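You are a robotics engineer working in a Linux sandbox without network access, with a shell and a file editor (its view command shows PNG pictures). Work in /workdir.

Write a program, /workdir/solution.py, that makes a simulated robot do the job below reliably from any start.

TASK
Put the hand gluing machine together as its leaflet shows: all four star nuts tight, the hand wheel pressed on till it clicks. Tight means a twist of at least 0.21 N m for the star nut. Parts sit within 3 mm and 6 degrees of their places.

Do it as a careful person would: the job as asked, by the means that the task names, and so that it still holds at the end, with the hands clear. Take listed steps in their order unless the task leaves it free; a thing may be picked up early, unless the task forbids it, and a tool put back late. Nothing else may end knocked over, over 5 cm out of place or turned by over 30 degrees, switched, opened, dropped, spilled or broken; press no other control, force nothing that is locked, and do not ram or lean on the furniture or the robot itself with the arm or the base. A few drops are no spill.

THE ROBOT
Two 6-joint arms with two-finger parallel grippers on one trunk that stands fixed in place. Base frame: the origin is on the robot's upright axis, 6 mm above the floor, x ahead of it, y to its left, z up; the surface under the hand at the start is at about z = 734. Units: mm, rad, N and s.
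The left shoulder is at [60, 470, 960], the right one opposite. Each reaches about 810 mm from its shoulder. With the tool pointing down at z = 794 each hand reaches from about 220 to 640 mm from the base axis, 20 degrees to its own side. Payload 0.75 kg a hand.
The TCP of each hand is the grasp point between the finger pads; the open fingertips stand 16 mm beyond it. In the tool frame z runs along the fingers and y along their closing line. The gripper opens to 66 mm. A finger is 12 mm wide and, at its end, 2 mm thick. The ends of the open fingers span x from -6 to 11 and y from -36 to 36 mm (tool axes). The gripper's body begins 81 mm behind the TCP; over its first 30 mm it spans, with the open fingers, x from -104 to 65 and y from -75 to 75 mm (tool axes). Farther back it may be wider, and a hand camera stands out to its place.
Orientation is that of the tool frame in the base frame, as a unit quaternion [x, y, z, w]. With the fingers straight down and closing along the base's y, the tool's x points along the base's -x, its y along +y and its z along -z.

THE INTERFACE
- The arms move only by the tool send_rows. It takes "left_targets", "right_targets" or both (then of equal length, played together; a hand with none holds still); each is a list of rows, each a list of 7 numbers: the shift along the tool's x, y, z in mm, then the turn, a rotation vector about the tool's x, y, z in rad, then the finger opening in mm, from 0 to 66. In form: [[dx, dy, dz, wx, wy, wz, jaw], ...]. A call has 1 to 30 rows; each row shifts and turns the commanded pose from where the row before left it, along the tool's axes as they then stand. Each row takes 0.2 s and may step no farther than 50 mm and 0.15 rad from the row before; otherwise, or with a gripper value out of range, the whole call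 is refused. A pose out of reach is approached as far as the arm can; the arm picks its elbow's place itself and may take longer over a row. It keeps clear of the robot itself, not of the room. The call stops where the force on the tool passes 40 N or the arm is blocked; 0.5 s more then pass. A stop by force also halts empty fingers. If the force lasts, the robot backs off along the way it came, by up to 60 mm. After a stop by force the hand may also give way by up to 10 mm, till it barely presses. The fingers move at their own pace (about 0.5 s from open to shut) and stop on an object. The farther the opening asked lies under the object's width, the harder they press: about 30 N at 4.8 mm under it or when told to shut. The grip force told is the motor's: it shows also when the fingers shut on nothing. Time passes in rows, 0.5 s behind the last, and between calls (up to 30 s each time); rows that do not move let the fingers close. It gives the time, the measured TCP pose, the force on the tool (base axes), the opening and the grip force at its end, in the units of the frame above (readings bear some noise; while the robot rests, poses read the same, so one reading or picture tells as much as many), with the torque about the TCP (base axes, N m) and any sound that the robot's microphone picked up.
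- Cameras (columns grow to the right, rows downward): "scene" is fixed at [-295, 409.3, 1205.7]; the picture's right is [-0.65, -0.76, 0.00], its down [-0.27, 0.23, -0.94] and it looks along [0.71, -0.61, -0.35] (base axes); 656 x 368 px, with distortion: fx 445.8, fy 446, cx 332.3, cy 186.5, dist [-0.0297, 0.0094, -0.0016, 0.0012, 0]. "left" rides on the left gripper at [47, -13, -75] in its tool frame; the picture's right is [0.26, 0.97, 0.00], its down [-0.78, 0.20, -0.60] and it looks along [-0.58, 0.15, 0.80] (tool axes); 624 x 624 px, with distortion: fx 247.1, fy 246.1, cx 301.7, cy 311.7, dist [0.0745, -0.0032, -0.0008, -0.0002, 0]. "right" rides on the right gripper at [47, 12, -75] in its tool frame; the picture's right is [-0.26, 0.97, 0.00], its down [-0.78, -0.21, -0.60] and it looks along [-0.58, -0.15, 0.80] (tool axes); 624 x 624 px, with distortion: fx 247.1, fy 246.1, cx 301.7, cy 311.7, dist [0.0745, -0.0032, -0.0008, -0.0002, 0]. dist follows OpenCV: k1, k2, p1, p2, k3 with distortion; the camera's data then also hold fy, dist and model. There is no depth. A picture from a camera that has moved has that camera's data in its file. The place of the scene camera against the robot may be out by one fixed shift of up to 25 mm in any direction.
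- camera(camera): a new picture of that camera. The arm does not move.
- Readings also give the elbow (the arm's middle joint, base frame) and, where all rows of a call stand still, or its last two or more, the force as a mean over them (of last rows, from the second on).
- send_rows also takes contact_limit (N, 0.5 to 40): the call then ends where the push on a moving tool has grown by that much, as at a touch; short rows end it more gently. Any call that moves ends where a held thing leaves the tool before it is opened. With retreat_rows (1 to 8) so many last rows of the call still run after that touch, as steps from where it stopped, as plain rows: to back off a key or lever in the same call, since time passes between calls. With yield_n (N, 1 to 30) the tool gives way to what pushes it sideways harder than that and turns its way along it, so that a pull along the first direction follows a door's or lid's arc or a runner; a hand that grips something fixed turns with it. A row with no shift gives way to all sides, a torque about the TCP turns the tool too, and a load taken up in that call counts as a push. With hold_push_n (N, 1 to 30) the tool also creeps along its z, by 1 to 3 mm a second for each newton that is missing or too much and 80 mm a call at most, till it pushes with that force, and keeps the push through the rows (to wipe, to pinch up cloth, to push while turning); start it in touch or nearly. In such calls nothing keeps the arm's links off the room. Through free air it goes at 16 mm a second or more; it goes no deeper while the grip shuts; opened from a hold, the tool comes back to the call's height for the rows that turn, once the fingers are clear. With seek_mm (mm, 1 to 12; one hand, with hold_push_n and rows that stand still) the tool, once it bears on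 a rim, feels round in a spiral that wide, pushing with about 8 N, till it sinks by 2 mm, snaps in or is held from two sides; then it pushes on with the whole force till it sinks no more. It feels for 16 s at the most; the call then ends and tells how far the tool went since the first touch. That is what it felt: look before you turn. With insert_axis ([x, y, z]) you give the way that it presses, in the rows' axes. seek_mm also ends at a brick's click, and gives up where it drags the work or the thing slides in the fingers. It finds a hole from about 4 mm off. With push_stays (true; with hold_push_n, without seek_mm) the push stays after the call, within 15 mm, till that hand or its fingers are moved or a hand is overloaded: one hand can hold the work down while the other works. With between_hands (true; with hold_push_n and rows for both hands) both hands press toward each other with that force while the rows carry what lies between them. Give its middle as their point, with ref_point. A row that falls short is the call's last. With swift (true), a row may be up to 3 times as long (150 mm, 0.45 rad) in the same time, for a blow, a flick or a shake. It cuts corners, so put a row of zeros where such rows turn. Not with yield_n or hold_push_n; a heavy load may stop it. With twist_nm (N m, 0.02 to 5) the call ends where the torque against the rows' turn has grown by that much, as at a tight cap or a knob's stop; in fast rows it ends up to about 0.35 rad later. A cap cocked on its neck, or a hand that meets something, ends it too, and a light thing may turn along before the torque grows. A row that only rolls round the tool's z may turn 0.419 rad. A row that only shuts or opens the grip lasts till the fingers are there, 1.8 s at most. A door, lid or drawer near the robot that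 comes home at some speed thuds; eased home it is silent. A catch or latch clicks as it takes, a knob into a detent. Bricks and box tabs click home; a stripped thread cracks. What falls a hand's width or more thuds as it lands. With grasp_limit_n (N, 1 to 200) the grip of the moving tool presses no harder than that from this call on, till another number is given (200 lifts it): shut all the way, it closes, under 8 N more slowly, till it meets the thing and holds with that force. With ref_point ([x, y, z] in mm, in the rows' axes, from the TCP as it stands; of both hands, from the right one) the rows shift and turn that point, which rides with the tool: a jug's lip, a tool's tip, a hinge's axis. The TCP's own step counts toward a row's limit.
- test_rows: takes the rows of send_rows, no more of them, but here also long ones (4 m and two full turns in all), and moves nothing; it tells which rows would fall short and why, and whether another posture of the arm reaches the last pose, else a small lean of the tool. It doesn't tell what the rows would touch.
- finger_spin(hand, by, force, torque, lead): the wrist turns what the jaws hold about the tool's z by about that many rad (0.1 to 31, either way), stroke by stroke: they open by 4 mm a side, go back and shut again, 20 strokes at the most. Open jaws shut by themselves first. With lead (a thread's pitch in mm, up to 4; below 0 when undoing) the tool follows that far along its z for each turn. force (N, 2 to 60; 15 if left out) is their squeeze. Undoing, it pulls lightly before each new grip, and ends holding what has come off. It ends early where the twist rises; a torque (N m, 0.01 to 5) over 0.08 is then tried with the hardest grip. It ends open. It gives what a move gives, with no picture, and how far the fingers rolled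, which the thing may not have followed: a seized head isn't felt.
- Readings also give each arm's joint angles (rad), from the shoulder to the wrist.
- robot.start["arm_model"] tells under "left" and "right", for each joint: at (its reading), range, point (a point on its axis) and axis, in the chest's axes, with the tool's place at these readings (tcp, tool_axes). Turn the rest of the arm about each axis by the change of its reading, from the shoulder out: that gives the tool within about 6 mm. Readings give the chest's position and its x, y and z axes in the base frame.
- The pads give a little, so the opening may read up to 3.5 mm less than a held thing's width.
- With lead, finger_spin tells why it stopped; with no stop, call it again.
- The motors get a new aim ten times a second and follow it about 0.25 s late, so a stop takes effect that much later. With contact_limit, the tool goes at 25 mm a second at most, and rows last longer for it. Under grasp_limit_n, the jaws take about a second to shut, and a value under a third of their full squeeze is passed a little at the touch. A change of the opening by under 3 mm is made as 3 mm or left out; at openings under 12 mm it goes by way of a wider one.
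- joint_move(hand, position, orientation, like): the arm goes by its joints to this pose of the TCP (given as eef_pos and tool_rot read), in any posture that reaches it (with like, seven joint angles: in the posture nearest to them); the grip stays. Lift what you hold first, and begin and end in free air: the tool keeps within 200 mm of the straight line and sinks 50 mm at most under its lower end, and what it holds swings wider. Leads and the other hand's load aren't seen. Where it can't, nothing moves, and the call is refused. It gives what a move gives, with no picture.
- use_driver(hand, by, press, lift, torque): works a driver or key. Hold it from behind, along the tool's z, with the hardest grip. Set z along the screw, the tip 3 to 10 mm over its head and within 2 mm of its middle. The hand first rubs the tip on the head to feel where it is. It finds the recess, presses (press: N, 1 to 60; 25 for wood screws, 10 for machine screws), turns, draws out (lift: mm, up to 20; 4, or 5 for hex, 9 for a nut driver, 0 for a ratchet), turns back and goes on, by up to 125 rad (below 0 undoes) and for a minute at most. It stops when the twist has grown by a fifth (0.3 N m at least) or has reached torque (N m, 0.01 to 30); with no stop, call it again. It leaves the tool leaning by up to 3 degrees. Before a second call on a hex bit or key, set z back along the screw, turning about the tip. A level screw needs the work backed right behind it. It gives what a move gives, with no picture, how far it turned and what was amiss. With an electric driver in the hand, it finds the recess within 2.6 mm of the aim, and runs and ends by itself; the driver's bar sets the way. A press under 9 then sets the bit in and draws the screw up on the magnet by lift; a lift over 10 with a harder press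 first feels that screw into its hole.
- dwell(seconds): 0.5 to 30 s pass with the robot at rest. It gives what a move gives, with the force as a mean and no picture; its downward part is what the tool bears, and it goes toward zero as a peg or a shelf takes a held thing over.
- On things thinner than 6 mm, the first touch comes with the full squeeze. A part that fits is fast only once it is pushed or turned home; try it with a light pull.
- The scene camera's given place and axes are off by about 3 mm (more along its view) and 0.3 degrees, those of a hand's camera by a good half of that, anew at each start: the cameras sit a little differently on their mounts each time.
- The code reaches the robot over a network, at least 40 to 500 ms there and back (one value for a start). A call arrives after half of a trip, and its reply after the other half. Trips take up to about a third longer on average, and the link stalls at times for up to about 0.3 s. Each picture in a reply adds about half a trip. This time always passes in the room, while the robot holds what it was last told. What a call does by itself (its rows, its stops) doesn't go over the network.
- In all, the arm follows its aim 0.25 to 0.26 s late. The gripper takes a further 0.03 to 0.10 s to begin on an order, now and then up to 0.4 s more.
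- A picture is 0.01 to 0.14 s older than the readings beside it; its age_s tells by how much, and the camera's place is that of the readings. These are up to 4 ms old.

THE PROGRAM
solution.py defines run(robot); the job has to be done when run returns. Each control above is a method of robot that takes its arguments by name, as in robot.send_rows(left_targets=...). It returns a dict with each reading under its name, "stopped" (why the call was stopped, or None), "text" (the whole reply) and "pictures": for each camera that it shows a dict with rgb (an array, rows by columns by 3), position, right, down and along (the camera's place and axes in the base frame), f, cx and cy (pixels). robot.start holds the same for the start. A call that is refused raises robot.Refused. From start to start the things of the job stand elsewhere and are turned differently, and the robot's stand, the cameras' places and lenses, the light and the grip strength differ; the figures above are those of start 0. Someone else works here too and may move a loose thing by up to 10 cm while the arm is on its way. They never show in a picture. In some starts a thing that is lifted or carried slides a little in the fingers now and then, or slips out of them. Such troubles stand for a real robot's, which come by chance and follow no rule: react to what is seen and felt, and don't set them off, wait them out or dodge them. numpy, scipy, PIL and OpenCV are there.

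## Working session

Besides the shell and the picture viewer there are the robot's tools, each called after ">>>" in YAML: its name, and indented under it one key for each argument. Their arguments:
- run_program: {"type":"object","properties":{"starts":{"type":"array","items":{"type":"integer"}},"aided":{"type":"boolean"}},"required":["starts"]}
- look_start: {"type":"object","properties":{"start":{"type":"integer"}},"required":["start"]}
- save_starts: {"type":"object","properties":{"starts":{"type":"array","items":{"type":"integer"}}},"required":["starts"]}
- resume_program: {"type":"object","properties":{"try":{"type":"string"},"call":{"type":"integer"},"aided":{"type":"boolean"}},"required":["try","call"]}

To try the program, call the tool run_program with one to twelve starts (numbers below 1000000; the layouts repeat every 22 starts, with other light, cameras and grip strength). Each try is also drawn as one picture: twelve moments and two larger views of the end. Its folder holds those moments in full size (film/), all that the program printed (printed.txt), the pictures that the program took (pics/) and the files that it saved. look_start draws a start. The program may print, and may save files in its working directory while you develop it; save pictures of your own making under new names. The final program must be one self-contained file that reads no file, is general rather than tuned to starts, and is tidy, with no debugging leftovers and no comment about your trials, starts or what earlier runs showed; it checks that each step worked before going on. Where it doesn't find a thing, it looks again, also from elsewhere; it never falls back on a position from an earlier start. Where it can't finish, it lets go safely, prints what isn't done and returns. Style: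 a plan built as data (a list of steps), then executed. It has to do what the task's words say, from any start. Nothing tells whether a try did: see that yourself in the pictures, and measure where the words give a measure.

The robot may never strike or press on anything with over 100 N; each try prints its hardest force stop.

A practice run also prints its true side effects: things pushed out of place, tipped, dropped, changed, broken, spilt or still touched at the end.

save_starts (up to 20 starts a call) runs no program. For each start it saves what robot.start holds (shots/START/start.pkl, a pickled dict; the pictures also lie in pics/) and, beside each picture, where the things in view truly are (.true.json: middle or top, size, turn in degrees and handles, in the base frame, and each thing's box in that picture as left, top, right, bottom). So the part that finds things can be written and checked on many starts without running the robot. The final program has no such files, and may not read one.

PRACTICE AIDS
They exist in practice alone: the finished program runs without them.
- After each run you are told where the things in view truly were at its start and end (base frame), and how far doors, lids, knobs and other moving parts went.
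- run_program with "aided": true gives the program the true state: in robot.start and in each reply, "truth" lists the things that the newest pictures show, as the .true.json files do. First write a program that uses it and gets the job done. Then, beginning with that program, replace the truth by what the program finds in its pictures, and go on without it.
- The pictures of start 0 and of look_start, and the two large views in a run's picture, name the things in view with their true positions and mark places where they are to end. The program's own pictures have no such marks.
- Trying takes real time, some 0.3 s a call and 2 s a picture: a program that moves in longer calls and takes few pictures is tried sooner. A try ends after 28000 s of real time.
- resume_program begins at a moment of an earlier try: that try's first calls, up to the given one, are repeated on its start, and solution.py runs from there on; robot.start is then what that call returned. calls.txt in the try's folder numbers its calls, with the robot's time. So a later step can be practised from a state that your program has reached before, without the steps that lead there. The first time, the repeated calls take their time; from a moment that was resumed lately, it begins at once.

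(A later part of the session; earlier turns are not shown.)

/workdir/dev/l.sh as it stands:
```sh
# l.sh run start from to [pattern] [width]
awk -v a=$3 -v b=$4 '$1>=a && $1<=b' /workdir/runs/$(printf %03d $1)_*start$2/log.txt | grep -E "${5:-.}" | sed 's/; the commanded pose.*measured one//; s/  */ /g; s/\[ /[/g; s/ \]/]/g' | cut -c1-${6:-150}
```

>>> run_program:
  starts: [1,11]
  aided: true

```text
start 1: the program ran to its end; ended at 987 s after 584 calls; force stops 2, the hardest at 40 N; side effects: none; picture: runs/023_start1/film.png
truly, at the start (base frame, mm): small glue trough middle [353.0, -76.0, 763.0], turned -75.0 degrees; steel glue roller middle [629.0, -194.0, 772.0], turned 88.0 degrees; rubber top roller middle [614.0, -266.0, 772.0], turned 88.0 degrees; bearing block middle [532.0, 94.0, 765.0], turned -118.0 degrees; bearing block middle [613.0, 134.0, 765.0], turned -62.0 degrees; pressure pad middle [496.0, 270.0, 759.0], turned -154.0 degrees; rubber spring middle [594.0, 51.0, 753.0], turned 51.0 degrees; bridge bar middle [504.0, 158.0, 750.0], turned -91.0 degrees; bearing block middle [394.0, 169.0, 765.0], turned -110.0 degrees; bearing block middle [602.0, 189.0, 765.0], turned -70.0 degrees; pressure pad middle [572.0, 244.0, 759.0], turned -25.0 degrees; rubber spring middle [298.0, 47.0, 753.0], turned 6.0 degrees; bridge bar middle [400.0, 323.0, 750.0], turned 110.0 degrees; feed plate middle [370.0, 241.0, 766.0], turned 13.0 degrees; stripper comb middle [567.0, -395.0, 766.0], turned 8.0 degrees; star nut middle [421.0, 117.0, 754.0], turned 78.0 degrees
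truly, at the end (base frame, mm): small glue trough middle [517.0, -56.0, 775.0], turned 100.0 degrees; steel glue roller middle [520.0, -66.0, 804.0], turned -170.0 degrees; rubber top roller middle [518.0, -55.0, 845.0], turned -170.0 degrees; bearing block middle [503.0, 28.0, 832.0], turned -80.0 degrees; bearing block middle [532.0, -138.0, 832.0], turned 100.0 degrees; pressure pad middle [503.0, 28.0, 866.0], turned -80.0 degrees; rubber spring middle [591.0, 50.0, 753.0], turned 60.0 degrees; bridge bar middle [504.0, 158.0, 750.0], turned -91.0 degrees; bearing block middle [532.0, -137.0, 791.0], turned 100.0 degrees; bearing block middle [503.0, 29.0, 791.0], turned -80.0 degrees; pressure pad middle [531.0, -137.0, 866.0], turned -80.0 degrees; rubber spring middle [503.0, 28.0, 878.0], turned -78.0 degrees; bridge bar middle [400.0, 323.0, 750.0], turned 110.0 degrees; feed plate middle [370.0, 241.0, 766.0], turned 13.0 degrees; stripper comb middle [567.0, -395.0, 766.0], turned 8.0 degrees; star nut middle [421.0, 117.0, 754.0], turned 78.0 degrees
m was stopped: stopped in row 5 (right hand): the arm was blocked; the commanded pose is now the measured one
steel roller in the lower blocks: the right arm was stopped: stopped in row 6 (right hand): the arm was blocked; the commanded pose is now the measured one
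steel roller in the lower blocks: the right arm was stopped: stopped in row 5 (right hand): the force on the tool passed its limit at 40 N (the readings are from after the stop); the commanded pose is now the measured one
steel roller in the lower blocks: the right arm was stopped: stopped in row 5 (right hand): the arm was blocked; the commanded pose is now the measured one
steel roller in the lower blocks: the right arm was stopped: stopped in row 6 (right hand): the arm was blocked; the commanded pose is now the measured one
steel roller in the lower blocks: the right arm was stopped: stopped in row 5 (right hand): the force on the tool passed its limit at 40 N (the readings are from after the stop); the commanded pose is now the measured one
steel roller in the lower blocks: the right arm was stopped: stopped in row 5 (right hand): the arm was blocked; the commanded pose is now the measured one
rubber spring on the right pad: the rubber spring has slipped out of the fingers
rubber spring on the right pad: no way was found to move the part
rubber spring on the right pad: no way was found to move the part
rubber spring on the right pad: no way was found to move the part
rubber spring on the right pad: no way was found to move the part
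rubber spring on the right pad: no way was found to move the part
rubber spring on the right pad: no way was found to move the part
rubber spring on the right pad: no way was found to move the part
rubber spring on the right pad: no way was found to move the part
rubber spring on the right pad: no way was found to move the part
Stopping: too many tries
/workdir/src/g_plan.py:377: RuntimeWarning: invalid value encountered in sqrt
  draw = min(np.sqrt(longest ** 2 - (reach[2] + height) ** 2) / norm(reach[:2]) - 1, 0) * reach * [1, 1, 0]
Not done: rubber spring on the right pad
Not done: bridge bar on the left studs
Not done: bridge bar on the right studs
Not done: star nut tight on the rear left stud
Not done: star nut tight on the front left stud
Not done: star nut tight on the rear right stud
Not done: star nut tight on the front right stud
Not done: stripper comb on the rear pins
Not done: feed plate on the front pins
Not done: hand wheel clicked onto the shaft

start 11: the program ran to its end; ended at 1589 s after 934 calls; force stops 0; side effects: none; picture: runs/023_start11/film.png
truly, at the start (base frame, mm): small glue trough middle [262.0, -152.0, 764.0], turned -99.0 degrees; steel glue roller middle [535.0, -380.0, 773.0], turned 93.0 degrees; rubber top roller middle [526.0, -453.0, 773.0], turned 93.0 degrees; bearing block middle [382.0, -115.0, 766.0], turned -100.0 degrees; bearing block middle [545.0, -116.0, 766.0], turned -105.0 degrees; pressure pad middle [272.0, 159.0, 759.0], turned 5.0 degrees; rubber spring middle [565.0, -54.0, 754.0], turned -34.0 degrees; bridge bar middle [511.0, 25.0, 751.0], turned -6.0 degrees; bearing block middle [438.0, -46.0, 766.0], turned -79.0 degrees; bearing block middle [457.0, -95.0, 766.0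], turned -88.0 degrees; pressure pad middle [379.0, -17.0, 759.0], turned 179.0 degrees; rubber spring middle [494.0, -238.0, 754.0], turned 120.0 degrees; bridge bar middle [574.0, 147.0, 751.0], turned 22.0 degrees; feed plate middle [277.0, 91.0, 767.0], turned 0.0 degrees; stripper comb middle [433.0, -548.0, 767.0], turned 6.0 degrees; star nut middle [544.0, -285.0, 755.0], turned 93.0 degrees
truly, at the end (base frame, mm): small glue trough middle [398.0, -247.0, 776.0], turned -92.0 degrees; steel glue roller middle [397.0, -257.0, 805.0], turned -2.0 degrees; rubber top roller middle [398.0, -248.0, 845.0], turned 178.0 degrees; bearing block middle [394.0, -330.0, 833.0], turned 88.0 degrees; bearing block middle [400.0, -162.0, 792.0], turned 88.0 degrees; pressure pad middle [395.0, -329.0, 866.0], turned 88.0 degrees; rubber spring middle [394.0, -329.0, 879.0], turned -81.0 degrees; bridge bar middle [400.0, -162.0, 893.0], turned 89.0 degrees; bearing block middle [394.0, -330.0, 792.0], turned 88.0 degrees; bearing block middle [400.0, -162.0, 833.0], turned -92.0 degrees; pressure pad middle [400.0, -162.0, 866.0], turned 88.0 degrees; rubber spring middle [401.0, -163.0, 879.0], turned 122.0 degrees; bridge bar middle [395.0, -329.0, 893.0], turned -92.0 degrees; feed plate middle [350.0, -244.0, 828.0], turned -92.0 degrees; stripper comb middle [447.0, -247.0, 828.0], turned 88.0 degrees; star nut middle [372.0, -161.0, 907.0], turned 40.0 degrees
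The machine is put together.
```

```bash
cd /workdir && cat src/g_plan.py
```

```text
from f_find import *
# ---------------------------------------------------------------- room for the hand

def surface(solids, step):
    """Points along the edges and over the faces of solids."""
    shape = Shape(solids, step=0.7 * step)
    shares = np.array([(i, j, 24 - i - j) for i in range(25) for j in range(25 - i)]) / 24
    faces = np.vstack([shares @ solid[corners] for solid in solids for corners in ConvexHull(solid).simplices])
    points = np.vstack([shape.corners, shape.edges[:, 0], thinned(faces, step)])
    return points[shape.distance(points) > -1]


FINGER_POINTS = surface(finger_solids(0)[:1], 8)
BODY_POINTS = np.vstack([surface(BODY, 16), [point for point in surface(BODY, 7) if point[2] > -112]])
LINK_POINTS = {4: thinned(surface(FOREARM, 24), 14), 5: thinned(surface(WRIST, 14), 9)}
HAND_CORNERS = hand_shape(40).corners


def hand_points(opening):
    return np.vstack([*mirrored(FINGER_POINTS + opening / 2 * Y, "y"), BODY_POINTS])


def grounded(tools, table):
    """For each pose of the tool, whether the hand comes too near the bench."""
    heights = tools[:, 2, :3] @ HAND_CORNERS.T + tools[:, 2, 3:] - table
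    return (heights < np.clip(-0.15 * HAND_CORNERS[:, 2], 1.4, 12)).any(1)


def folded(chain, q):
    """For each posture, whether the hand comes too near its own forearm."""
    elbow, wrist, tools = chain.links(q)
    forearm = np.einsum("ni,nij->nj", unit(elbow - wrist), tools[:, :3, :3])
    spokes = HAND_CORNERS + chain.hand * Z
    return ((spokes ** 2).sum(1) - np.maximum(forearm @ spokes.T, 0) ** 2 < 48 ** 2).any(1)


class Terrain:
    """The heights of all that stands on the bench, swollen by each of several margins."""

    MARGINS = (1, 2, 3, 5, 8, 13, 20)
    CORNER, SIZE, UNIT = np.array([0, -900]), np.array([1000, 1700]), 1.25

    def __init__(self, table, obstacles):
        self.table = table
        heights = np.zeros(self.SIZE, np.uint8)
        for shape, place in obstacles:
            planes = shape.faces @ inv(place)
            for solid, faces in zip(shape.solids, np.split(planes, shape.first[1:])):
                self.draw(heights, apply(place, solid), faces)
        self.maps = []
        for growth in np.diff((0, *self.MARGINS)):
            disc = norm(grid((-growth, -growth), (growth + 1, growth + 1), 1, 0)) < growth + 0.3
            heights = cv2.dilate(heights, disc.astype(np.uint8))
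            heights = cv2.add(heights, (heights > 0) * np.uint8(round(growth / self.UNIT)))
            self.maps.append(heights)

    def draw(self, heights, corners, faces):
        low, high = (np.clip(edge[:2] - self.CORNER, 0, self.SIZE).astype(int) for edge in (corners.min(0), corners.max(0) + 1))
        under = faces[:, 2] < -0.01
        cells = grid(low + self.CORNER, high + self.CORNER, 1.0, self.table)
        tops = -(cells @ faces[:, :3].T + faces[:, 3]) / np.where(under, faces[:, 2], np.maximum(faces[:, 2], 1e-3))
        top = tops[..., ~under].min(-1)
        top = np.clip(top / self.UNIT + 0.5, 0, 255) * (top >= tops[..., under].max(-1))
        patch = heights[low[0]:high[0], low[1]:high[1]]
        np.maximum(patch, top.astype(np.uint8), out=patch)

    def rise(self, points, margin):
        """How far each of the points lies over everything, swollen by one of the margins."""
        x, y = np.clip(points[:, :2] - self.CORNER, 0, self.SIZE - 1).astype(int).T
        return points[:, 2] - self.table - self.maps[self.MARGINS.index(margin)][x, y] * self.UNIT

    def clearance(self, poses, points):
        """For each pose of a body of points, the widest margin that it keeps; 0 where it keeps none."""
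        result = np.zeros(len(poses))
        points = np.vstack([points.T, np.ones(len(points))]).astype(np.float32)
        poses = shifted(poses, -np.r_[self.CORNER - 0.5, self.table])[:, :3].astype(np.float32)
        for first in range(0, len(poses), 100):
            x, y, z = (poses[first:first + 100] @ points).transpose(1, 0, 2)
            cell = np.clip(x, 0, self.SIZE[0] - 1).astype(np.int32) * int(self.SIZE[1]) + np.clip(y, 0, self.SIZE[1] - 1).astype(np.int32)
            which = np.broadcast_to(np.arange(len(z))[:, None], z.shape)
            kept, z = result[first:first + 100], np.maximum(z / self.UNIT, 0)
            kept[:] = self.MARGINS[-1]
            for heights, narrower in zip(self.maps[::-1], (0, *self.MARGINS)[-2::-1]):
                hit = z < heights.take(cell)
                z, cell, which = z[hit], cell[hit], which[hit]
                kept[which] = narrower
        return result

    def arm_clearance(self, chain, q, points, sag=0):
        """The same for postures of an arm, with its forearm and the points that ride on its tool."""
        room = self.clearance(shifted(chain.forward(q), -sag * Z), points)
        for joints, link in LINK_POINTS.items():
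            free = room > 0
            if free.any():
                places = chain.forward(np.where(np.arange(6) < joints, q[free], -chain.offset))
                room[free] = np.minimum(room[free], (kept := self.clearance(places, link)) * (kept >= 5))
        return room


# ---------------------------------------------------------------- choosing grasps

PICK_SPARE, RELEASE_SPARE = 11, 8   # how much wider than a part the fingers open, at the least
TURNING_OPENING = 42                # how far they open to turn back round a nut


@dataclass
class Grasps:
    tools: np.ndarray   # the tool's poses in the part's axes
    widths: np.ndarray
    handicaps: np.ndarray
    rough: bool = False  # the part will shift and turn as the fingers shut

    def __getitem__(self, chosen):
        return Grasps(self.tools[chosen], self.widths[chosen], self.handicaps[chosen], self.rough)


@functools.cache
def square_grasps(kind):
    """All the ways of pinching a part squarely in which the hand touches it nowhere else."""
    found = []
    for (point, line, width, handicap), side in itertools.product(kind.pinches, (1, -1)):
        hand = hand_shape(width + 2)
        for angle, depth in itertools.product(range(0, 360, 3 if kind is COMB else 10), (8.5, 11, 13)):
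            ahead = rot(angle * DEG * line) @ -Z
            tool = pose(point, np.column_stack([np.cross(side * line, ahead), side * line, ahead]))
            tool = tool @ pose((0 if kind is NUT else -3.5, 0, -depth))
            if hand.distance(apply(inv(tool), kind.shape.cloud)).min() > 0 and kind.shape.distance(apply(tool, hand.corners)).min() > 0.5:
                found.append((tool, width, handicap + 0.12 * (depth - 8.5)))
    return Grasps(*map(np.array, zip(*found)))


@functools.cache
def turning_grasps(kind):
    """The numbers of some square grasps with which a part can be turned from one way of lying to another."""
    grasps = square_grasps(kind)
    uses = sum(np.any([~grounded(rest @ turn @ grasps.tools, 0) for turn in kind.turns], axis=0) for rest in kind.rests)
    return spread(np.where(uses > 1, grasps.handicaps - uses, np.inf), grasps.tools, 60)


def rough_grasps(thing):
    """Pinches of a small part that lean, lie askew or begin off its middle: good enough for fetching it."""
    kind = thing.kind
    cloud = apply(thing.pose, thinned(surface(kind.shape.solids, 3), 3)).astype(np.float32)
    lines = np.array([(thing.pose @ turn)[:3, :3] @ pinch[1] for turn in kind.turns for pinch in kind.pinches])
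    yaw, lean, tilt = DEG * np.array(list(itertools.product(range(0, 360, 12), (0, -11, 11, -22, 22), range(-63, 64, 7)))).T
    axes = rot(np.outer(yaw, Z)) @ rot(np.outer(lean, X)) @ rot(np.outer(tilt, Y)) @ pointing_down(0)
    askew = np.arccos(np.minimum(abs(axes[..., 1] @ lines.T).max(1), 1))
    found = []
    for along, depth in itertools.product((0, -30, 30) if kind is BAR else (0,), (2, 6, 13)):
        point = apply(thing.pose, kind.shape.middle + along * X)
        point[2] = cloud[:, 2].max() - depth
        x, y, z = np.moveaxis((cloud - point.astype(np.float32)) @ axes.astype(np.float32), -1, 0)
        by_fingers, by_pads = (z < 5) & (abs(x) < 9 - z / 3), (abs(z + 4) < 7) & (abs(x) < 5)
        low, high = y.min(1, where=by_fingers, initial=99), y.max(1, where=by_fingers, initial=-99)
        pinched = y.max(1, where=by_pads, initial=-99) - y.min(1, where=by_pads, initial=99)
        for shift in (0, -10, 10, -20, 20):
            tools = np.tile(np.eye(4), (len(axes), 1, 1))
            tools[:, :3, :3] = axes
            tools[:, :3, 3] = point - axes @ [4, 0, 12] + axes[..., 1] * ((low + high) / 2 + shift)[:, None]
            widths = 3 * np.ceil((high - low + 2 * abs(shift)) / 3)
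            good = (pinched > np.maximum(high - low - (13 if kind is BAR else 7), 5)) & (widths <= OPEN - 6)
            handicaps = 4 + 5 * askew + 6 * abs(lean) + 0.12 * abs(shift) + 0.03 * abs(along) + 4 / depth
            found.append((inv(thing.pose) @ tools[good], widths[good], handicaps[good]))
    return Grasps(*map(np.concatenate, zip(*found)), rough=True)


def ease(chain, tools, table):
    """Postures for tool poses, and a cost for how awkward each is; infinite where it is out of reach."""
    q, room = chain.inverse(tools)
    cost = 3 * (1 + tools[:, 2, 2]) + 5 * np.maximum(0.25 - room, 0) + 8 * np.maximum(0.8 - q[:, 2], 0)
    cost[room < 0] = np.inf
    if (room >= 0).any():
        cost[room >= 0] += np.where(grounded(tools[room >= 0], table) | folded(chain, q[room >= 0]), np.inf, 0)
    return q, cost


def holds(chain, terrain, places, grasps, spare=PICK_SPARE, lift=45 * Z):
    """The cost of holding a part, for each of an array of its poses and each of the grasps.

    There must be room for fingers `spare` wider than the part, and reach to shift it by `lift`.
    """
    costs = np.full((*places.shape[:-2], len(grasps.tools)), np.inf)
    steep = places[..., 2, :3] @ grasps.tools[:, :3, 2].T < -0.3
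    if steep.any():
        *place, grasp = np.nonzero(steep)
        tools, widths = places[tuple(place)] @ grasps.tools[grasp], grasps.widths[grasp]
        _, first, same = np.unique((tools[:, :3].reshape(-1, 12) @ np.sqrt(np.arange(101, 113)) + widths).round(6), True, True)
        tools, widths = tools[first], widths[first]
        q, cost = ease(chain, tools, terrain.table)
        lifted, strain = ease(chain, shifted(tools, lift), terrain.table)
        cost = np.where(abs(lifted - q).max(1) < 1.2, 0.7 * cost + 0.3 * strain, np.inf)
        openings = np.minimum(widths + spare, OPEN)
        cost[grounded(tools, terrain.table + abs(tools[:, 2, 1:2]) * (openings[:, None] - 40) / 2)] = np.inf
        for opening in np.unique(openings[np.isfinite(cost)]):
            chosen = np.isfinite(cost) & (openings == opening)
            room = terrain.arm_clearance(chain, q[chosen], hand_points(opening))
            cost[chosen] += np.where(room > 0, 12 / (room + 1e-9) ** 1.5, np.inf)
        costs[steep] = cost[same]
    return costs


# ---------------------------------------------------------------- choosing moves

@dataclass
class Move:
    """How one arm takes a part from where it is to where it lets it go."""

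    cost: float
    chain: Chain = None
    thing: Thing = None
    grasp: Grasps = None
    origin: np.ndarray = None
    target: np.ndarray = None
    drop: float = 0     # how far short of the target the hand lets go
    step: Step = None   # the step that it serves; none if it only sets the part down

    @property
    def mouth(self):
        """How far from the target the part has to be lined up."""
        return max(self.step.entry, self.drop - 3.5)


@dataclass
class Picks:
    """The costs at which one arm can pick a part up, for each of its poses `origins` and each of the grasps."""

    chain: Chain
    thing: Thing
    grasps: Grasps
    origins: np.ndarray
    costs: np.ndarray

    @property
    def cost(self):
        return self.costs.min()

    def best_move(self, puts, targets, among=slice(None)):
        """The cheapest move and the number of its target, from the costs of putting the part down with some grasps."""
        costs = self.costs[:, among]
        total = costs.min(0) + puts
        target, turn, grasp = np.unravel_index(total.argmin(), total.shape)
        return Move(total.min(), self.chain, self.thing, self.grasps[among][grasp],
                    self.origins[costs[:, grasp].argmin()], targets[target, turn]), target


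COST = operator.attrgetter("cost")
NO_MOVE = Move(np.inf)
AWKWARD = 7     # a cost from which on other ways are looked for


def picks_of(chains, terrain, thing):
    """The ways in which the arms can pick a part up: squarely, and also roughly where that is awkward."""
    def costed(grasps, origins):
        return [Picks(chain, thing, grasps, origins, holds(chain, terrain, origins, grasps) + grasps.handicaps) for chain in chains]

    found = costed(square_grasps(thing.kind), thing.pose @ thing.kind.turns)
    if min(map(COST, found)) > AWKWARD and thing.kind.shape.radius < 50:
        found += costed(rough_grasps(thing), thing.pose[None])
    return found


def seat_costs(chain, bench, thing, step):
    """The cost of putting a part in, for each of the step's drops, each turn and each square grasp.

    A part that comes in from aside may lean till it is nearly there; any other has to come in straight.
    """
    seats, way, terrain = bench.seat(step) @ step.kind.turns, bench.way(step), bench.terrain(thing)
    return np.array([holds(chain, terrain, shifted(seats, drop * way), square_grasps(step.kind), RELEASE_SPARE,
                           max((step.entry + 5 if step.aside else step.start) - drop, 2) * way)
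                     + 1.5 * (drop - step.drops[0]) / step.drops[-1] + 0.6 * max(drop + 4 - step.entry, 0) for drop in step.drops])


def drives(chain, bench, thing, step):
    """The ways in which an arm can turn a nut on its stud, or set its fingertips against the wheel on its shaft."""
    seat, terrain = bench.seat(step), bench.terrain(thing)
    if step.drive == "screw":
        seats, grasps = pose(seat[:3, 3], heading(thing.pose[:3, 0]) * Z) @ NUT.turns, square_grasps(NUT)
        costs = holds(chain, terrain, shifted(seats, 2 * Z), grasps, TURNING_OPENING - grasps.widths[0])
        stroke = np.cumprod([np.roll(costs, n, axis=0) < costs + 4 for n in range(1, 7)], axis=0).sum(0)
        costs += np.array([np.inf, 4, 2.5, 1.5, 1, 0.5, 0])[stroke] + 0.6 * abs((grasps.tools @ [0, 0, 16, 1])[:, 2] - 5)
    else:
        tilts, sides = np.array(list(itertools.product(range(30, 81, 5), (90, -90)))).T
        tools = np.array([pose(-7 * Y, rot(tilt * DEG * X) @ pointing_down(side * DEG)) @ pose((-4.5, 0, -19))
                          for tilt, side in zip(tilts, sides)])
        seats, grasps = seat[None], Grasps(tools, np.full(len(tools), 18.0), abs(tilts - 55) / 10)
        costs = holds(chain, terrain, seats, grasps, 0, 25 * (bench.way(step) + Z)) + grasps.handicaps
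    return Picks(chain, thing, grasps, seats, costs)


def likeness(tools, tool):
    """From 0 to 1: how nearly each of the tool poses is turned like the one."""
    return np.exp(-2 * ((tools - tool)[..., :3, :3] ** 2).sum((-1, -2)))


def spread(costs, tools, count):
    """The numbers of so many cheap grasps that differ from each other."""
    costs, chosen = costs.copy(), []
    while len(chosen) < count and np.isfinite(costs.min()):
        chosen.append(costs.argmin())
        costs += 1.5 * likeness(tools, tools[chosen[-1]])
        costs[chosen[-1]] = np.inf
    return np.array(chosen, int)


def free_spots(bench, thing, rests, count, rng):
    """Poses on free ground among the parts, at which the part could be set down as in one of `rests`."""
    shape, hull = thing.kind.shape, ConvexHull(bench.ground).equations
    spots = grid(*AREA, 12.0, bench.table).reshape(-1, 3)
    spots = spots[(spots[:, :2] @ hull[:, :2].T + hull[:, 2]).max(1) < 15]
    rests = [shifted(rest, -apply(rest, shape.middle) * [1, 1, 0]) for rest in rests]
    places = np.array([pose(spot, rng.uniform(0, 2 * np.pi) * Z) @ rng.choice(rests) for spot in rng.choice(spots, 12 * count)])
    return places[bench.terrain(thing).clearance(places, thinned(shape.cloud, 10)) >= 13][:count]


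def staging(bench, ways, needs, rng, avoid=None):
    """The best move that sets a part down where it can be taken again with a grasp that its seat needs.

    `ways` are the part's picks, and `needs` holds for each arm the cost of each square grasp at the seat.
    For a toppled part this may be the first of several moves that turn it upright.
    """
    thing = ways[0].thing
    kind, grasps, terrain = thing.kind, square_grasps(thing.kind), bench.terrain(thing)
    toppled = kind.uprightness(thing.pose) < 0.8
    count = (1 + toppled) * 1200 // (2 + max(kind.folds, kind.rolls))
    places = free_spots(bench, thing, kind.rests if toppled else kind.rests[:1], count, rng)
    if avoid is not None:
        places = places[norm(places[:, :3, 3] - avoid) > 150]
    if not len(places):
        return NO_MOVE
    targets = places[:, None] @ kind.turns
    takes, values = [], []
    for chain, need in needs.items():
        need = need + grasps.handicaps
        among = spread(np.where(grounded(grasps.tools, kind.shape.low[2]), np.inf, need), grasps.tools, 12)
        among = np.union1d(among, turning_grasps(kind)) if toppled else among
        takes.append(holds(chain, terrain, targets, grasps[among], PICK_SPARE + 4).min(1))
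        values.append(need[among])
    takes, values = np.hstack(takes), np.concatenate(values)
    after = np.array([80 - 20 * kind.uprightness(place) for place in places])
    for _ in range(1 + 3 * toppled):
        after = np.minimum(after, (takes + values).min(1, initial=np.inf))
        values = np.minimum(values, (takes + after[:, None]).min(0) + 4)
    order = np.argsort(after)[:len(places) // (1 if toppled else 2) + 1]
    moves = [NO_MOVE]
    for picks in ways:
        among = spread(picks.costs.min(0), picks.grasps.tools, 40 if toppled else 16)
        if len(among):
            puts = holds(picks.chain, terrain, targets[order], picks.grasps[among], PICK_SPARE + 4)
            moves.append(picks.best_move(puts + after[order, None, None], targets[order], among)[0])
    return min(moves, key=COST)


def unloading(bench, picks, rng):
    """The best move that lowers a held part to the bench with the fingers straight down, however it will then lie."""
    rest = pose(turn=pointing_down(0)) @ inv(picks.grasps.tools[0])
    rest = shifted(rest, max(18, -apply(rest, picks.thing.kind.shape.corners)[:, 2].min()) * Z)
    targets = free_spots(bench, picks.thing, [rest], 300, rng)[:, None]
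    return picks.best_move(holds(picks.chain, bench.terrain(), targets, picks.grasps), targets)[0] if len(targets) else NO_MOVE


def feasible(move):
    if not np.isfinite(move.cost):
        raise Trouble("no way was found to move the part")
    return move


# ---------------------------------------------------------------- finding a way through the air

def raised(chain, q, height, leaning=False):
    """A posture like q with the hand so much higher.

    Where the arm would not reach, the wrist is drawn in, and the fingers with it unless the hand is leaning.
    """
    _, wrist, tool = chain.links(q)
    reach = wrist - chain.foot[:3, 3]
    longest = max(norm(reach), 0.98 * (chain.upper + chain.fore))
    draw = min(np.sqrt(longest ** 2 - (reach[2] + height) ** 2) / norm(reach[:2]) - 1, 0) * reach * [1, 1, 0]
    if leaning:
        tool[:3, :3] = swing(tool[:3, 2], unit(tool[:3, 2] - draw / chain.hand / max(tool[2, 2] ** 2, 0.5))) @ tool[:3, :3]
    tool[:3, 3] = wrist + draw + height * Z + chain.hand * tool[:3, 2]
    high = chain.inverse(tool)[0]
    high[4] = min(high[4], max(q[4], 1.9))
    return np.clip(q + wrap(high - q), chain.range[:, 0] + 0.03, chain.range[:, 1] - 0.03)


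def route(chain, terrain, start, goal, points):
    """Two chains of postures from start to goal: one up and across over everything, and one down."""
    def sampled(a, b):
        return np.linspace(a, b, int(norm((b - a) * [50, 50, 40, 20, 20, 10])) + 2)

    def margin(q, sag=0):
        return (terrain.arm_clearance(chain, q, points, sag) * ~folded(chain, q)).min()

    def flying(q):
        tools = chain.forward(q)
        return (tools[:, 2, :3] @ points.T + tools[:, 2, 3:]).min() > terrain.table + 58 and margin(q, 10)

    def ladder(q):
        rungs, least = [q], min(margin(q[None]), 1)
        for height in (20, 25, 30, 30, 35, 40, 45, 50):
            options = [raised(chain, rungs[-1], height, leaning) for leaning in (False, True)]
            higher, room = max(((option, margin(sampled(rungs[-1], option)[1:])) for option in options), key=SCORE)
            if room < least:
                break
            rungs.append(higher)
        return [(rungs[:n + 1], flying(rung[None])) for n, rung in enumerate(rungs)]

    pairs = sorted(itertools.product(ladder(start), ladder(goal)), key=lambda pair: len(pair[0][0]) + len(pair[1][0]))
    middle = chain.inverse(parked(chain))[0]
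    for wanted, detour in itertools.product((20, 8), (False, True)):
        for (up, first), (down, last) in pairs:
            via = [np.where([0, 1, 1, 1, 1, 0], middle, (up[-1] + down[-1]) / 2)] * detour
            legs = itertools.pairwise([up[-1], *via, down[-1]])
            if min(first, last) >= wanted and all(flying(sampled(a, b)) >= wanted for a, b in legs):
                return up + via + down[-1:], down[::-1]
    raise Trouble("there is no free way for the arm")


def viewpoints(bench, chain, point, count, rng, but=None):
    """Tool poses in free air from which an arm's camera sees a point from different sides, with their cost."""
    axes = np.array([pointing_down(*angles) for angles in rng.uniform(-1, 1, (1500, 3)) * [np.pi, 0.9, 0.9]])
    eyes = point - rng.uniform(170, 380, (len(axes), 1)) * (axes @ unit(chain.camera[:3, 2] + 0.6 * Z))
    tools = np.array([pose(eye - turn @ chain.camera[:3, 3], turn) for eye, turn in zip(eyes, axes)])
    q, cost = ease(chain, tools, bench.table + 65)
    for shape, place in bench.screens(but):
        cost += 30 * shape.hides(apply(inv(place), point), apply(inv(place), eyes))
    fine = np.isfinite(cost)
    if fine.any():
        fine[fine] = bench.terrain().arm_clearance(chain, q[fine], hand_points(OPEN), 10) >= 20
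    cost, chosen, total = np.where(fine, 0.3 * cost + norm(eyes - point) / 60, np.inf), [], 20 * count
    while len(chosen) < count and np.isfinite(cost.min()):
        chosen.append(cost.argmin())
        total += min(cost.min() - 20, 0)
        cost += 6 * np.exp(-4 * norm(unit(eyes - point) - unit(eyes[chosen[-1]] - point)) ** 2)
    return total, chain, tools[sorted(chosen, key=lambda n: q[n, 5])]


def parked(chain):
    return pose((330, chain.shoulder[1], 1050), pointing_down(0))
import f_find; f_find.Terrain = Terrain  #DEV
```

```bash
cd /workdir/dev && bash l.sh 23 1 0 9999 "MOVE|DRIVE|SEAT|TROUBLE|STOP|SEARCH" 170; ls ../runs/023_start1; cat devrun.py; cat an.py
```

```text
 52 MOVE bearing block low in the left slot left cost 3.6 drop 40 [-8.1 0. 27.3 61.6 -0. -169.1] t 44.3
 95 SEAT bearing block [1.1 0.2 -1.5 0.2 -1.2 0.1] 0.79
 95 MOVE bearing block None left cost 3.1 drop 0 [-3.5 0. 31.5 0. 0. 180.] t 178.2
 98 TROUBLE the bearing block is not where it was
 113 SEARCH bearing block [396.5 169.4 761.5] [328.2 170.9 761.7] [0. 0. 10.] 0.69 0.54
 113 MOVE bearing block None left cost 3.7 drop 0 [-6.2 0. 29.8 31.3 -0. -177.3] t 213.4
 136 MOVE bearing block low in the right slot right cost 2.5 drop 50 [-4.9 0. 30.8 15.7 -0. -179.3] t 124.5
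 174 SEAT bearing block [-0.1 0.1 -0. 0.2 -0.2 0.8] 0.82
 174 MOVE trough between its locators right cost 3.4 drop 0 [28.5 -20.4 39.2 -15.7 -15.7 -89.] t 307.2
 200 SEAT trough [-0.4 -1.3 -0.7 0.7 0.1 0.5] 0.77
 200 MOVE steel roller in the lower blocks right cost 7.9 drop 6 [0. -6.2 -13.4 -122. 122. 10.7] t 356.5
 214 STOP stopped in row 5 (right hand): the arm was blocked [2.7, 1.9, -2.2] 39.4 [616.8 -202.5 811.]
 214 TROUBLE the right arm was stopped: stopped in row 5 (right hand): the arm was blocked
 219 STOP stopped in row 6 (right hand): the arm was blocked [6.3, 2.1, -3.0] 39.4 [608. -213.7 826.7]
 219 TROUBLE the right arm was stopped: stopped in row 6 (right hand): the arm was blocked
 224 STOP stopped in row 5 (right hand): the force on the tool passed its limit at 40 N (the readings are from after the stop) [-2.5, -0.9, -4.1] 39.4 [597.2 -221.3 823.7
 224 TROUBLE the right arm was stopped: stopped in row 5 (right hand): the force on the tool passed its limit at 40 N (the readings are from after the stop)
 226 STOP stopped in row 5 (right hand): the arm was blocked [4.8, 1.4, -2.6] 39.4 [596.1 -223. 805.5]
 226 TROUBLE the right arm was stopped: stopped in row 5 (right hand): the arm was blocked
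 231 STOP stopped in row 6 (right hand): the arm was blocked [1.0, 0.2, -5.4] 39.4 [578.9 -230. 827.1]
 231 TROUBLE the right arm was stopped: stopped in row 6 (right hand): the arm was blocked
 236 STOP stopped in row 5 (right hand): the force on the tool passed its limit at 40 N (the readings are from after the stop) [-11.0, -4.6, -6.2] 39.4 [570.4 -232.5 859.
 236 TROUBLE the right arm was stopped: stopped in row 5 (right hand): the force on the tool passed its limit at 40 N (the readings are from after the stop)
 238 STOP stopped in row 5 (right hand): the arm was blocked [4.5, 2.2, -2.9] 39.4 [562.9 -236.6 837.7]
 238 TROUBLE the right arm was stopped: stopped in row 5 (right hand): the arm was blocked
 258 MOVE steel roller in the lower blocks right cost 4.1 drop 6 [0. 6.2 -13.4 122. 122. -10.7] t 443.6
 282 SEAT steel roller [1.9 3.1 -1.4 0.7 0. 0.4] 0.76
 291 SEAT steel roller [0.8 1.4 0.5 0.2 -0. 0.1] 0.71
 292 MOVE bearing block high in the left slot left cost 3.6 drop 7 [-16.3 0. 28.6 46.6 -0. -173.9] t 255.3
 332 SEAT bearing block [-0.2 -0.2 -0.5 0.2 0.2 0.8] 0.86
 332 MOVE bearing block None left cost 3.6 drop 0 [0. -7.3 27.6 23.5 23.5 -87.8] t 557.5
 355 MOVE bearing block high in the right slot right cost 1.3 drop 7 [-4.9 0. 30.8 15.7 -0. -179.3] t 503.5
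 384 SEAT bearing block [0.5 1.4 0.5 1.4 -1.2 0.] 0.77
 384 MOVE rubber roller in the upper blocks right cost 1.5 drop 0 [0. -4.9 -7.8 122. -122. 10.7] t 644.4
 416 SEAT rubber roller [0.6 -0.2 0.8 0.1 0. 0.] 0.83
 418 MOVE pressure pad in the left slot left cost 4.4 drop 14 [-11. 0. 20.7 61.6 -0. -169.1] t 602.8
 449 SEAT pressure pad [0.7 -1.1 -1.5 -0.6 -1.1 -0.4] 0.74
 449 MOVE pressure pad None left cost 3.6 drop 0 [3.5 0. 21.5 0. 0. 0.] t 750.2
 471 MOVE pressure pad in the right slot right cost 2.9 drop 14 [-7.5 0. 24.4 0. -10. 0.] t 703.3
 500 SEAT pressure pad [0.7 0. -1. -0.5 0.3 0.6] 0.73
 500 MOVE rubber spring on the left pad right cost 3.5 drop 0 [0. 11. 19.7 -31.3 31.3 86.] t 824.5
 527 SEAT rubber spring [-0.4 -0.3 2.1 1.1 -0.6 -0.] 0.87
 529 MOVE rubber spring None left cost 26.3 drop 0 rough [9.3 2.6 25.8 58.9 -31.8 139.6] t 787.6
 542 TROUBLE the rubber spring has slipped out of the fingers
 559 SEARCH rubber spring [581.5 49.8 782.7] [593.5 50.3 749.7] [0.3 0.1 -10.] 0.86 0.62
 559 TROUBLE no way was found to move the part
 561 TROUBLE no way was found to move the part
 563 TROUBLE no way was found to move the part
 565 TROUBLE no way was found to move the part
 567 TROUBLE no way was found to move the part
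 569 TROUBLE no way was found to move the part
 571 TROUBLE no way was found to move the part
 573 TROUBLE no way was found to move the part
 575 TROUBLE no way was found to move the part
calls.txt
dbg
film
film.png
log.txt
pics
pk
printed.txt
rec.pkl
snap
solution.py
"""development wrapper: logging, overlays, snapshots"""
import sys,os,pickle,time,glob,traceback;sys.path[:0]=['/workdir/dev','/workdir/src']
from i_job import *
import i_job,h_work,f_find
from view import draw
cv2.setNumThreads(1)
try:
    import ctypes
    for l in glob.glob(os.path.dirname(np.__file__)+'/../numpy.libs/*openblas*'): ctypes.CDLL(l).scipy_openblas_set_num_threads64_(1)
except Exception as e: print(e)
np.set_printoptions(suppress=True,precision=1,linewidth=200)
class Count:
    def __init__(s,robot,n=0): s._r=robot;s.start=robot.start;s.Refused=robot.Refused;s.n=n;s.f=open('rec.pkl','wb');s.truth=None
    def __getattr__(s,name):
        if name.startswith('__'): raise AttributeError(name)
        def call(**kw):
            r=getattr(s._r,name)(**kw);s.n+=1;s.truth=r.get('truth') or s.truth
            pickle.dump((name,kw,{k:v for k,v in r.items() if k!='pictures'},s.n),s.f);s.f.flush();return r
        return call
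FIX=[*KINDS,*PLAN,FRAME,*[k.shape for k in KINDS]]
def dump(obj,path):
    class P(pickle.Pickler):
        def persistent_id(s,o):
            if isinstance(o,Count):return 'robot'
            if isinstance(o,Terrain):return 'none'
            for i,f in enumerate(FIX):
                if o is f:return i
    P(open(path,'wb')).dump(obj)
def load(path,robot=None):
    class U(pickle.Unpickler):
        def persistent_load(s,i):return robot if i=='robot' else None if i=='none' else FIX[i]
    o=U(open(path,'rb')).load()
    return o
def rundir(run,start='*'):return glob.glob(f'/workdir/runs/{int(run):03d}_*start{start}')[0]
class D:robot=None;job=None
def setup(robot,n=0):
    D.robot=robot=Count(robot,n);LOG[0]=True;os.makedirs('dbg',exist_ok=True);os.makedirs('snap',exist_ok=True);os.makedirs('pk',exist_ok=True)
    f=open('log.txt','w');import a_base
    a_base.print=lambda *a,**k:print('%4d'%robot.n,*a,file=f,flush=True)
    def sh(label,p,things,score):
        c=things[-1] if label=='frame' and things[-1][0] is not FRAME else things[0]
        cv2.imwrite('dbg/%04d_%s.jpg'%(robot.n,label),draw(p,things,center=apply(c[1],c[0].middle),half=min(c[0].radius*1.2+(25 if label=='frame' else 8),110),n=420,label='%d %s %.2f'%(robot.n,label,score)))
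    SHOW[:]=[sh];old=Arm.picture
    def pic(s):
        p=old(s);p.id=robot.n;pickle.dump((s.name,p.angles,p.opening,p.focal,p.middle,p.dist),open('pk/%d'%p.id,'wb'));return p
    Arm.picture=pic
    return robot
def snap(*extra):
    dump((D.job,extra),'snap/%d.pkl'%D.robot.n);log('SNAP')
def resume(robot,run,start,n):
    robot=setup(robot,n);D.job,extra=load(rundir(run,start)+'/snap/%d.pkl'%n,robot);D.job.bench.kept=None,None
    return D.job,extra
def getpic(run,start,n,job):
    d=rundir(run,start);name,angles,opening,f,m,dist=pickle.load(open(d+'/pk/%d'%n,'rb'))
    ids=sorted(int(f) for f in os.listdir(d+'/pk'));fs=sorted(glob.glob(d+'/pics/*.png'),key=lambda f:int(os.path.basename(f).split('_')[0]))
    rgb=cv2.imread(fs[ids.index(n)-len(ids)])[...,::-1]
    p=Picture(dict(rgb=rgb,f=f[0],fy=f[1],cx=m[0],cy=m[1],dist=dist),next(w.chain for w in job.workers.values() if w.name==name),angles,opening);p.id=n;return p
from devrun import *
from view import *
def recs(run,start='*'):
    f=open(rundir(run,start)+'/rec.pkl','rb');out={}
    while True:
        try: r=pickle.load(f);out[r[3]]=r[:3]
        except Exception: return out
def job(run,start,n):
    ns=sorted(int(os.path.basename(f)[:-4]) for f in glob.glob(rundir(run,start)+'/snap/*'));m=max([x for x in ns if x<=n] or ns[:1])
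    J=load(rundir(run,start)+'/snap/%d.pkl'%m)[0];J.bench.kept=None,None;J.w={w.name:w for w in J.workers.values()};return J
def nearest(J,w,reply,k=3):
    w.read(reply);B=J.bench;out=[]
    for i,s in enumerate(finger_solids(w.width)+BODY):
        P=surface([s],2.5)
        for j,(sh,pl) in enumerate(B.screens()+B.holders):
            L=apply(inv(pl)@w.tool,P);d=sh.distance(L);out.append((d.min(),i,j,P[d.argmin()],L[d.argmin()]))
    for o in sorted(out,key=lambda o:o[0])[:k]:print('d %.1f hand solid %d obstacle %d'%o[:3],'tool pt',o[3],'obst pt',o[4])
def inframe(run,start,ns,J):
    "pictures whose poses are given in the machine frame's axes"
    P=[]
    for n in ns:
        p=getpic(run,start,n,J);F,sc=fit(FRAME,J.bench.frame,[p],np.array([3,3,3,.005,.005,.005]),screens=J.bench.screens()[1:])
        p.pose=inv(F)@p.pose;p.tool=inv(F)@p.tool;p.eye=p.pose[:3,3];P.append(p)
    return P
```

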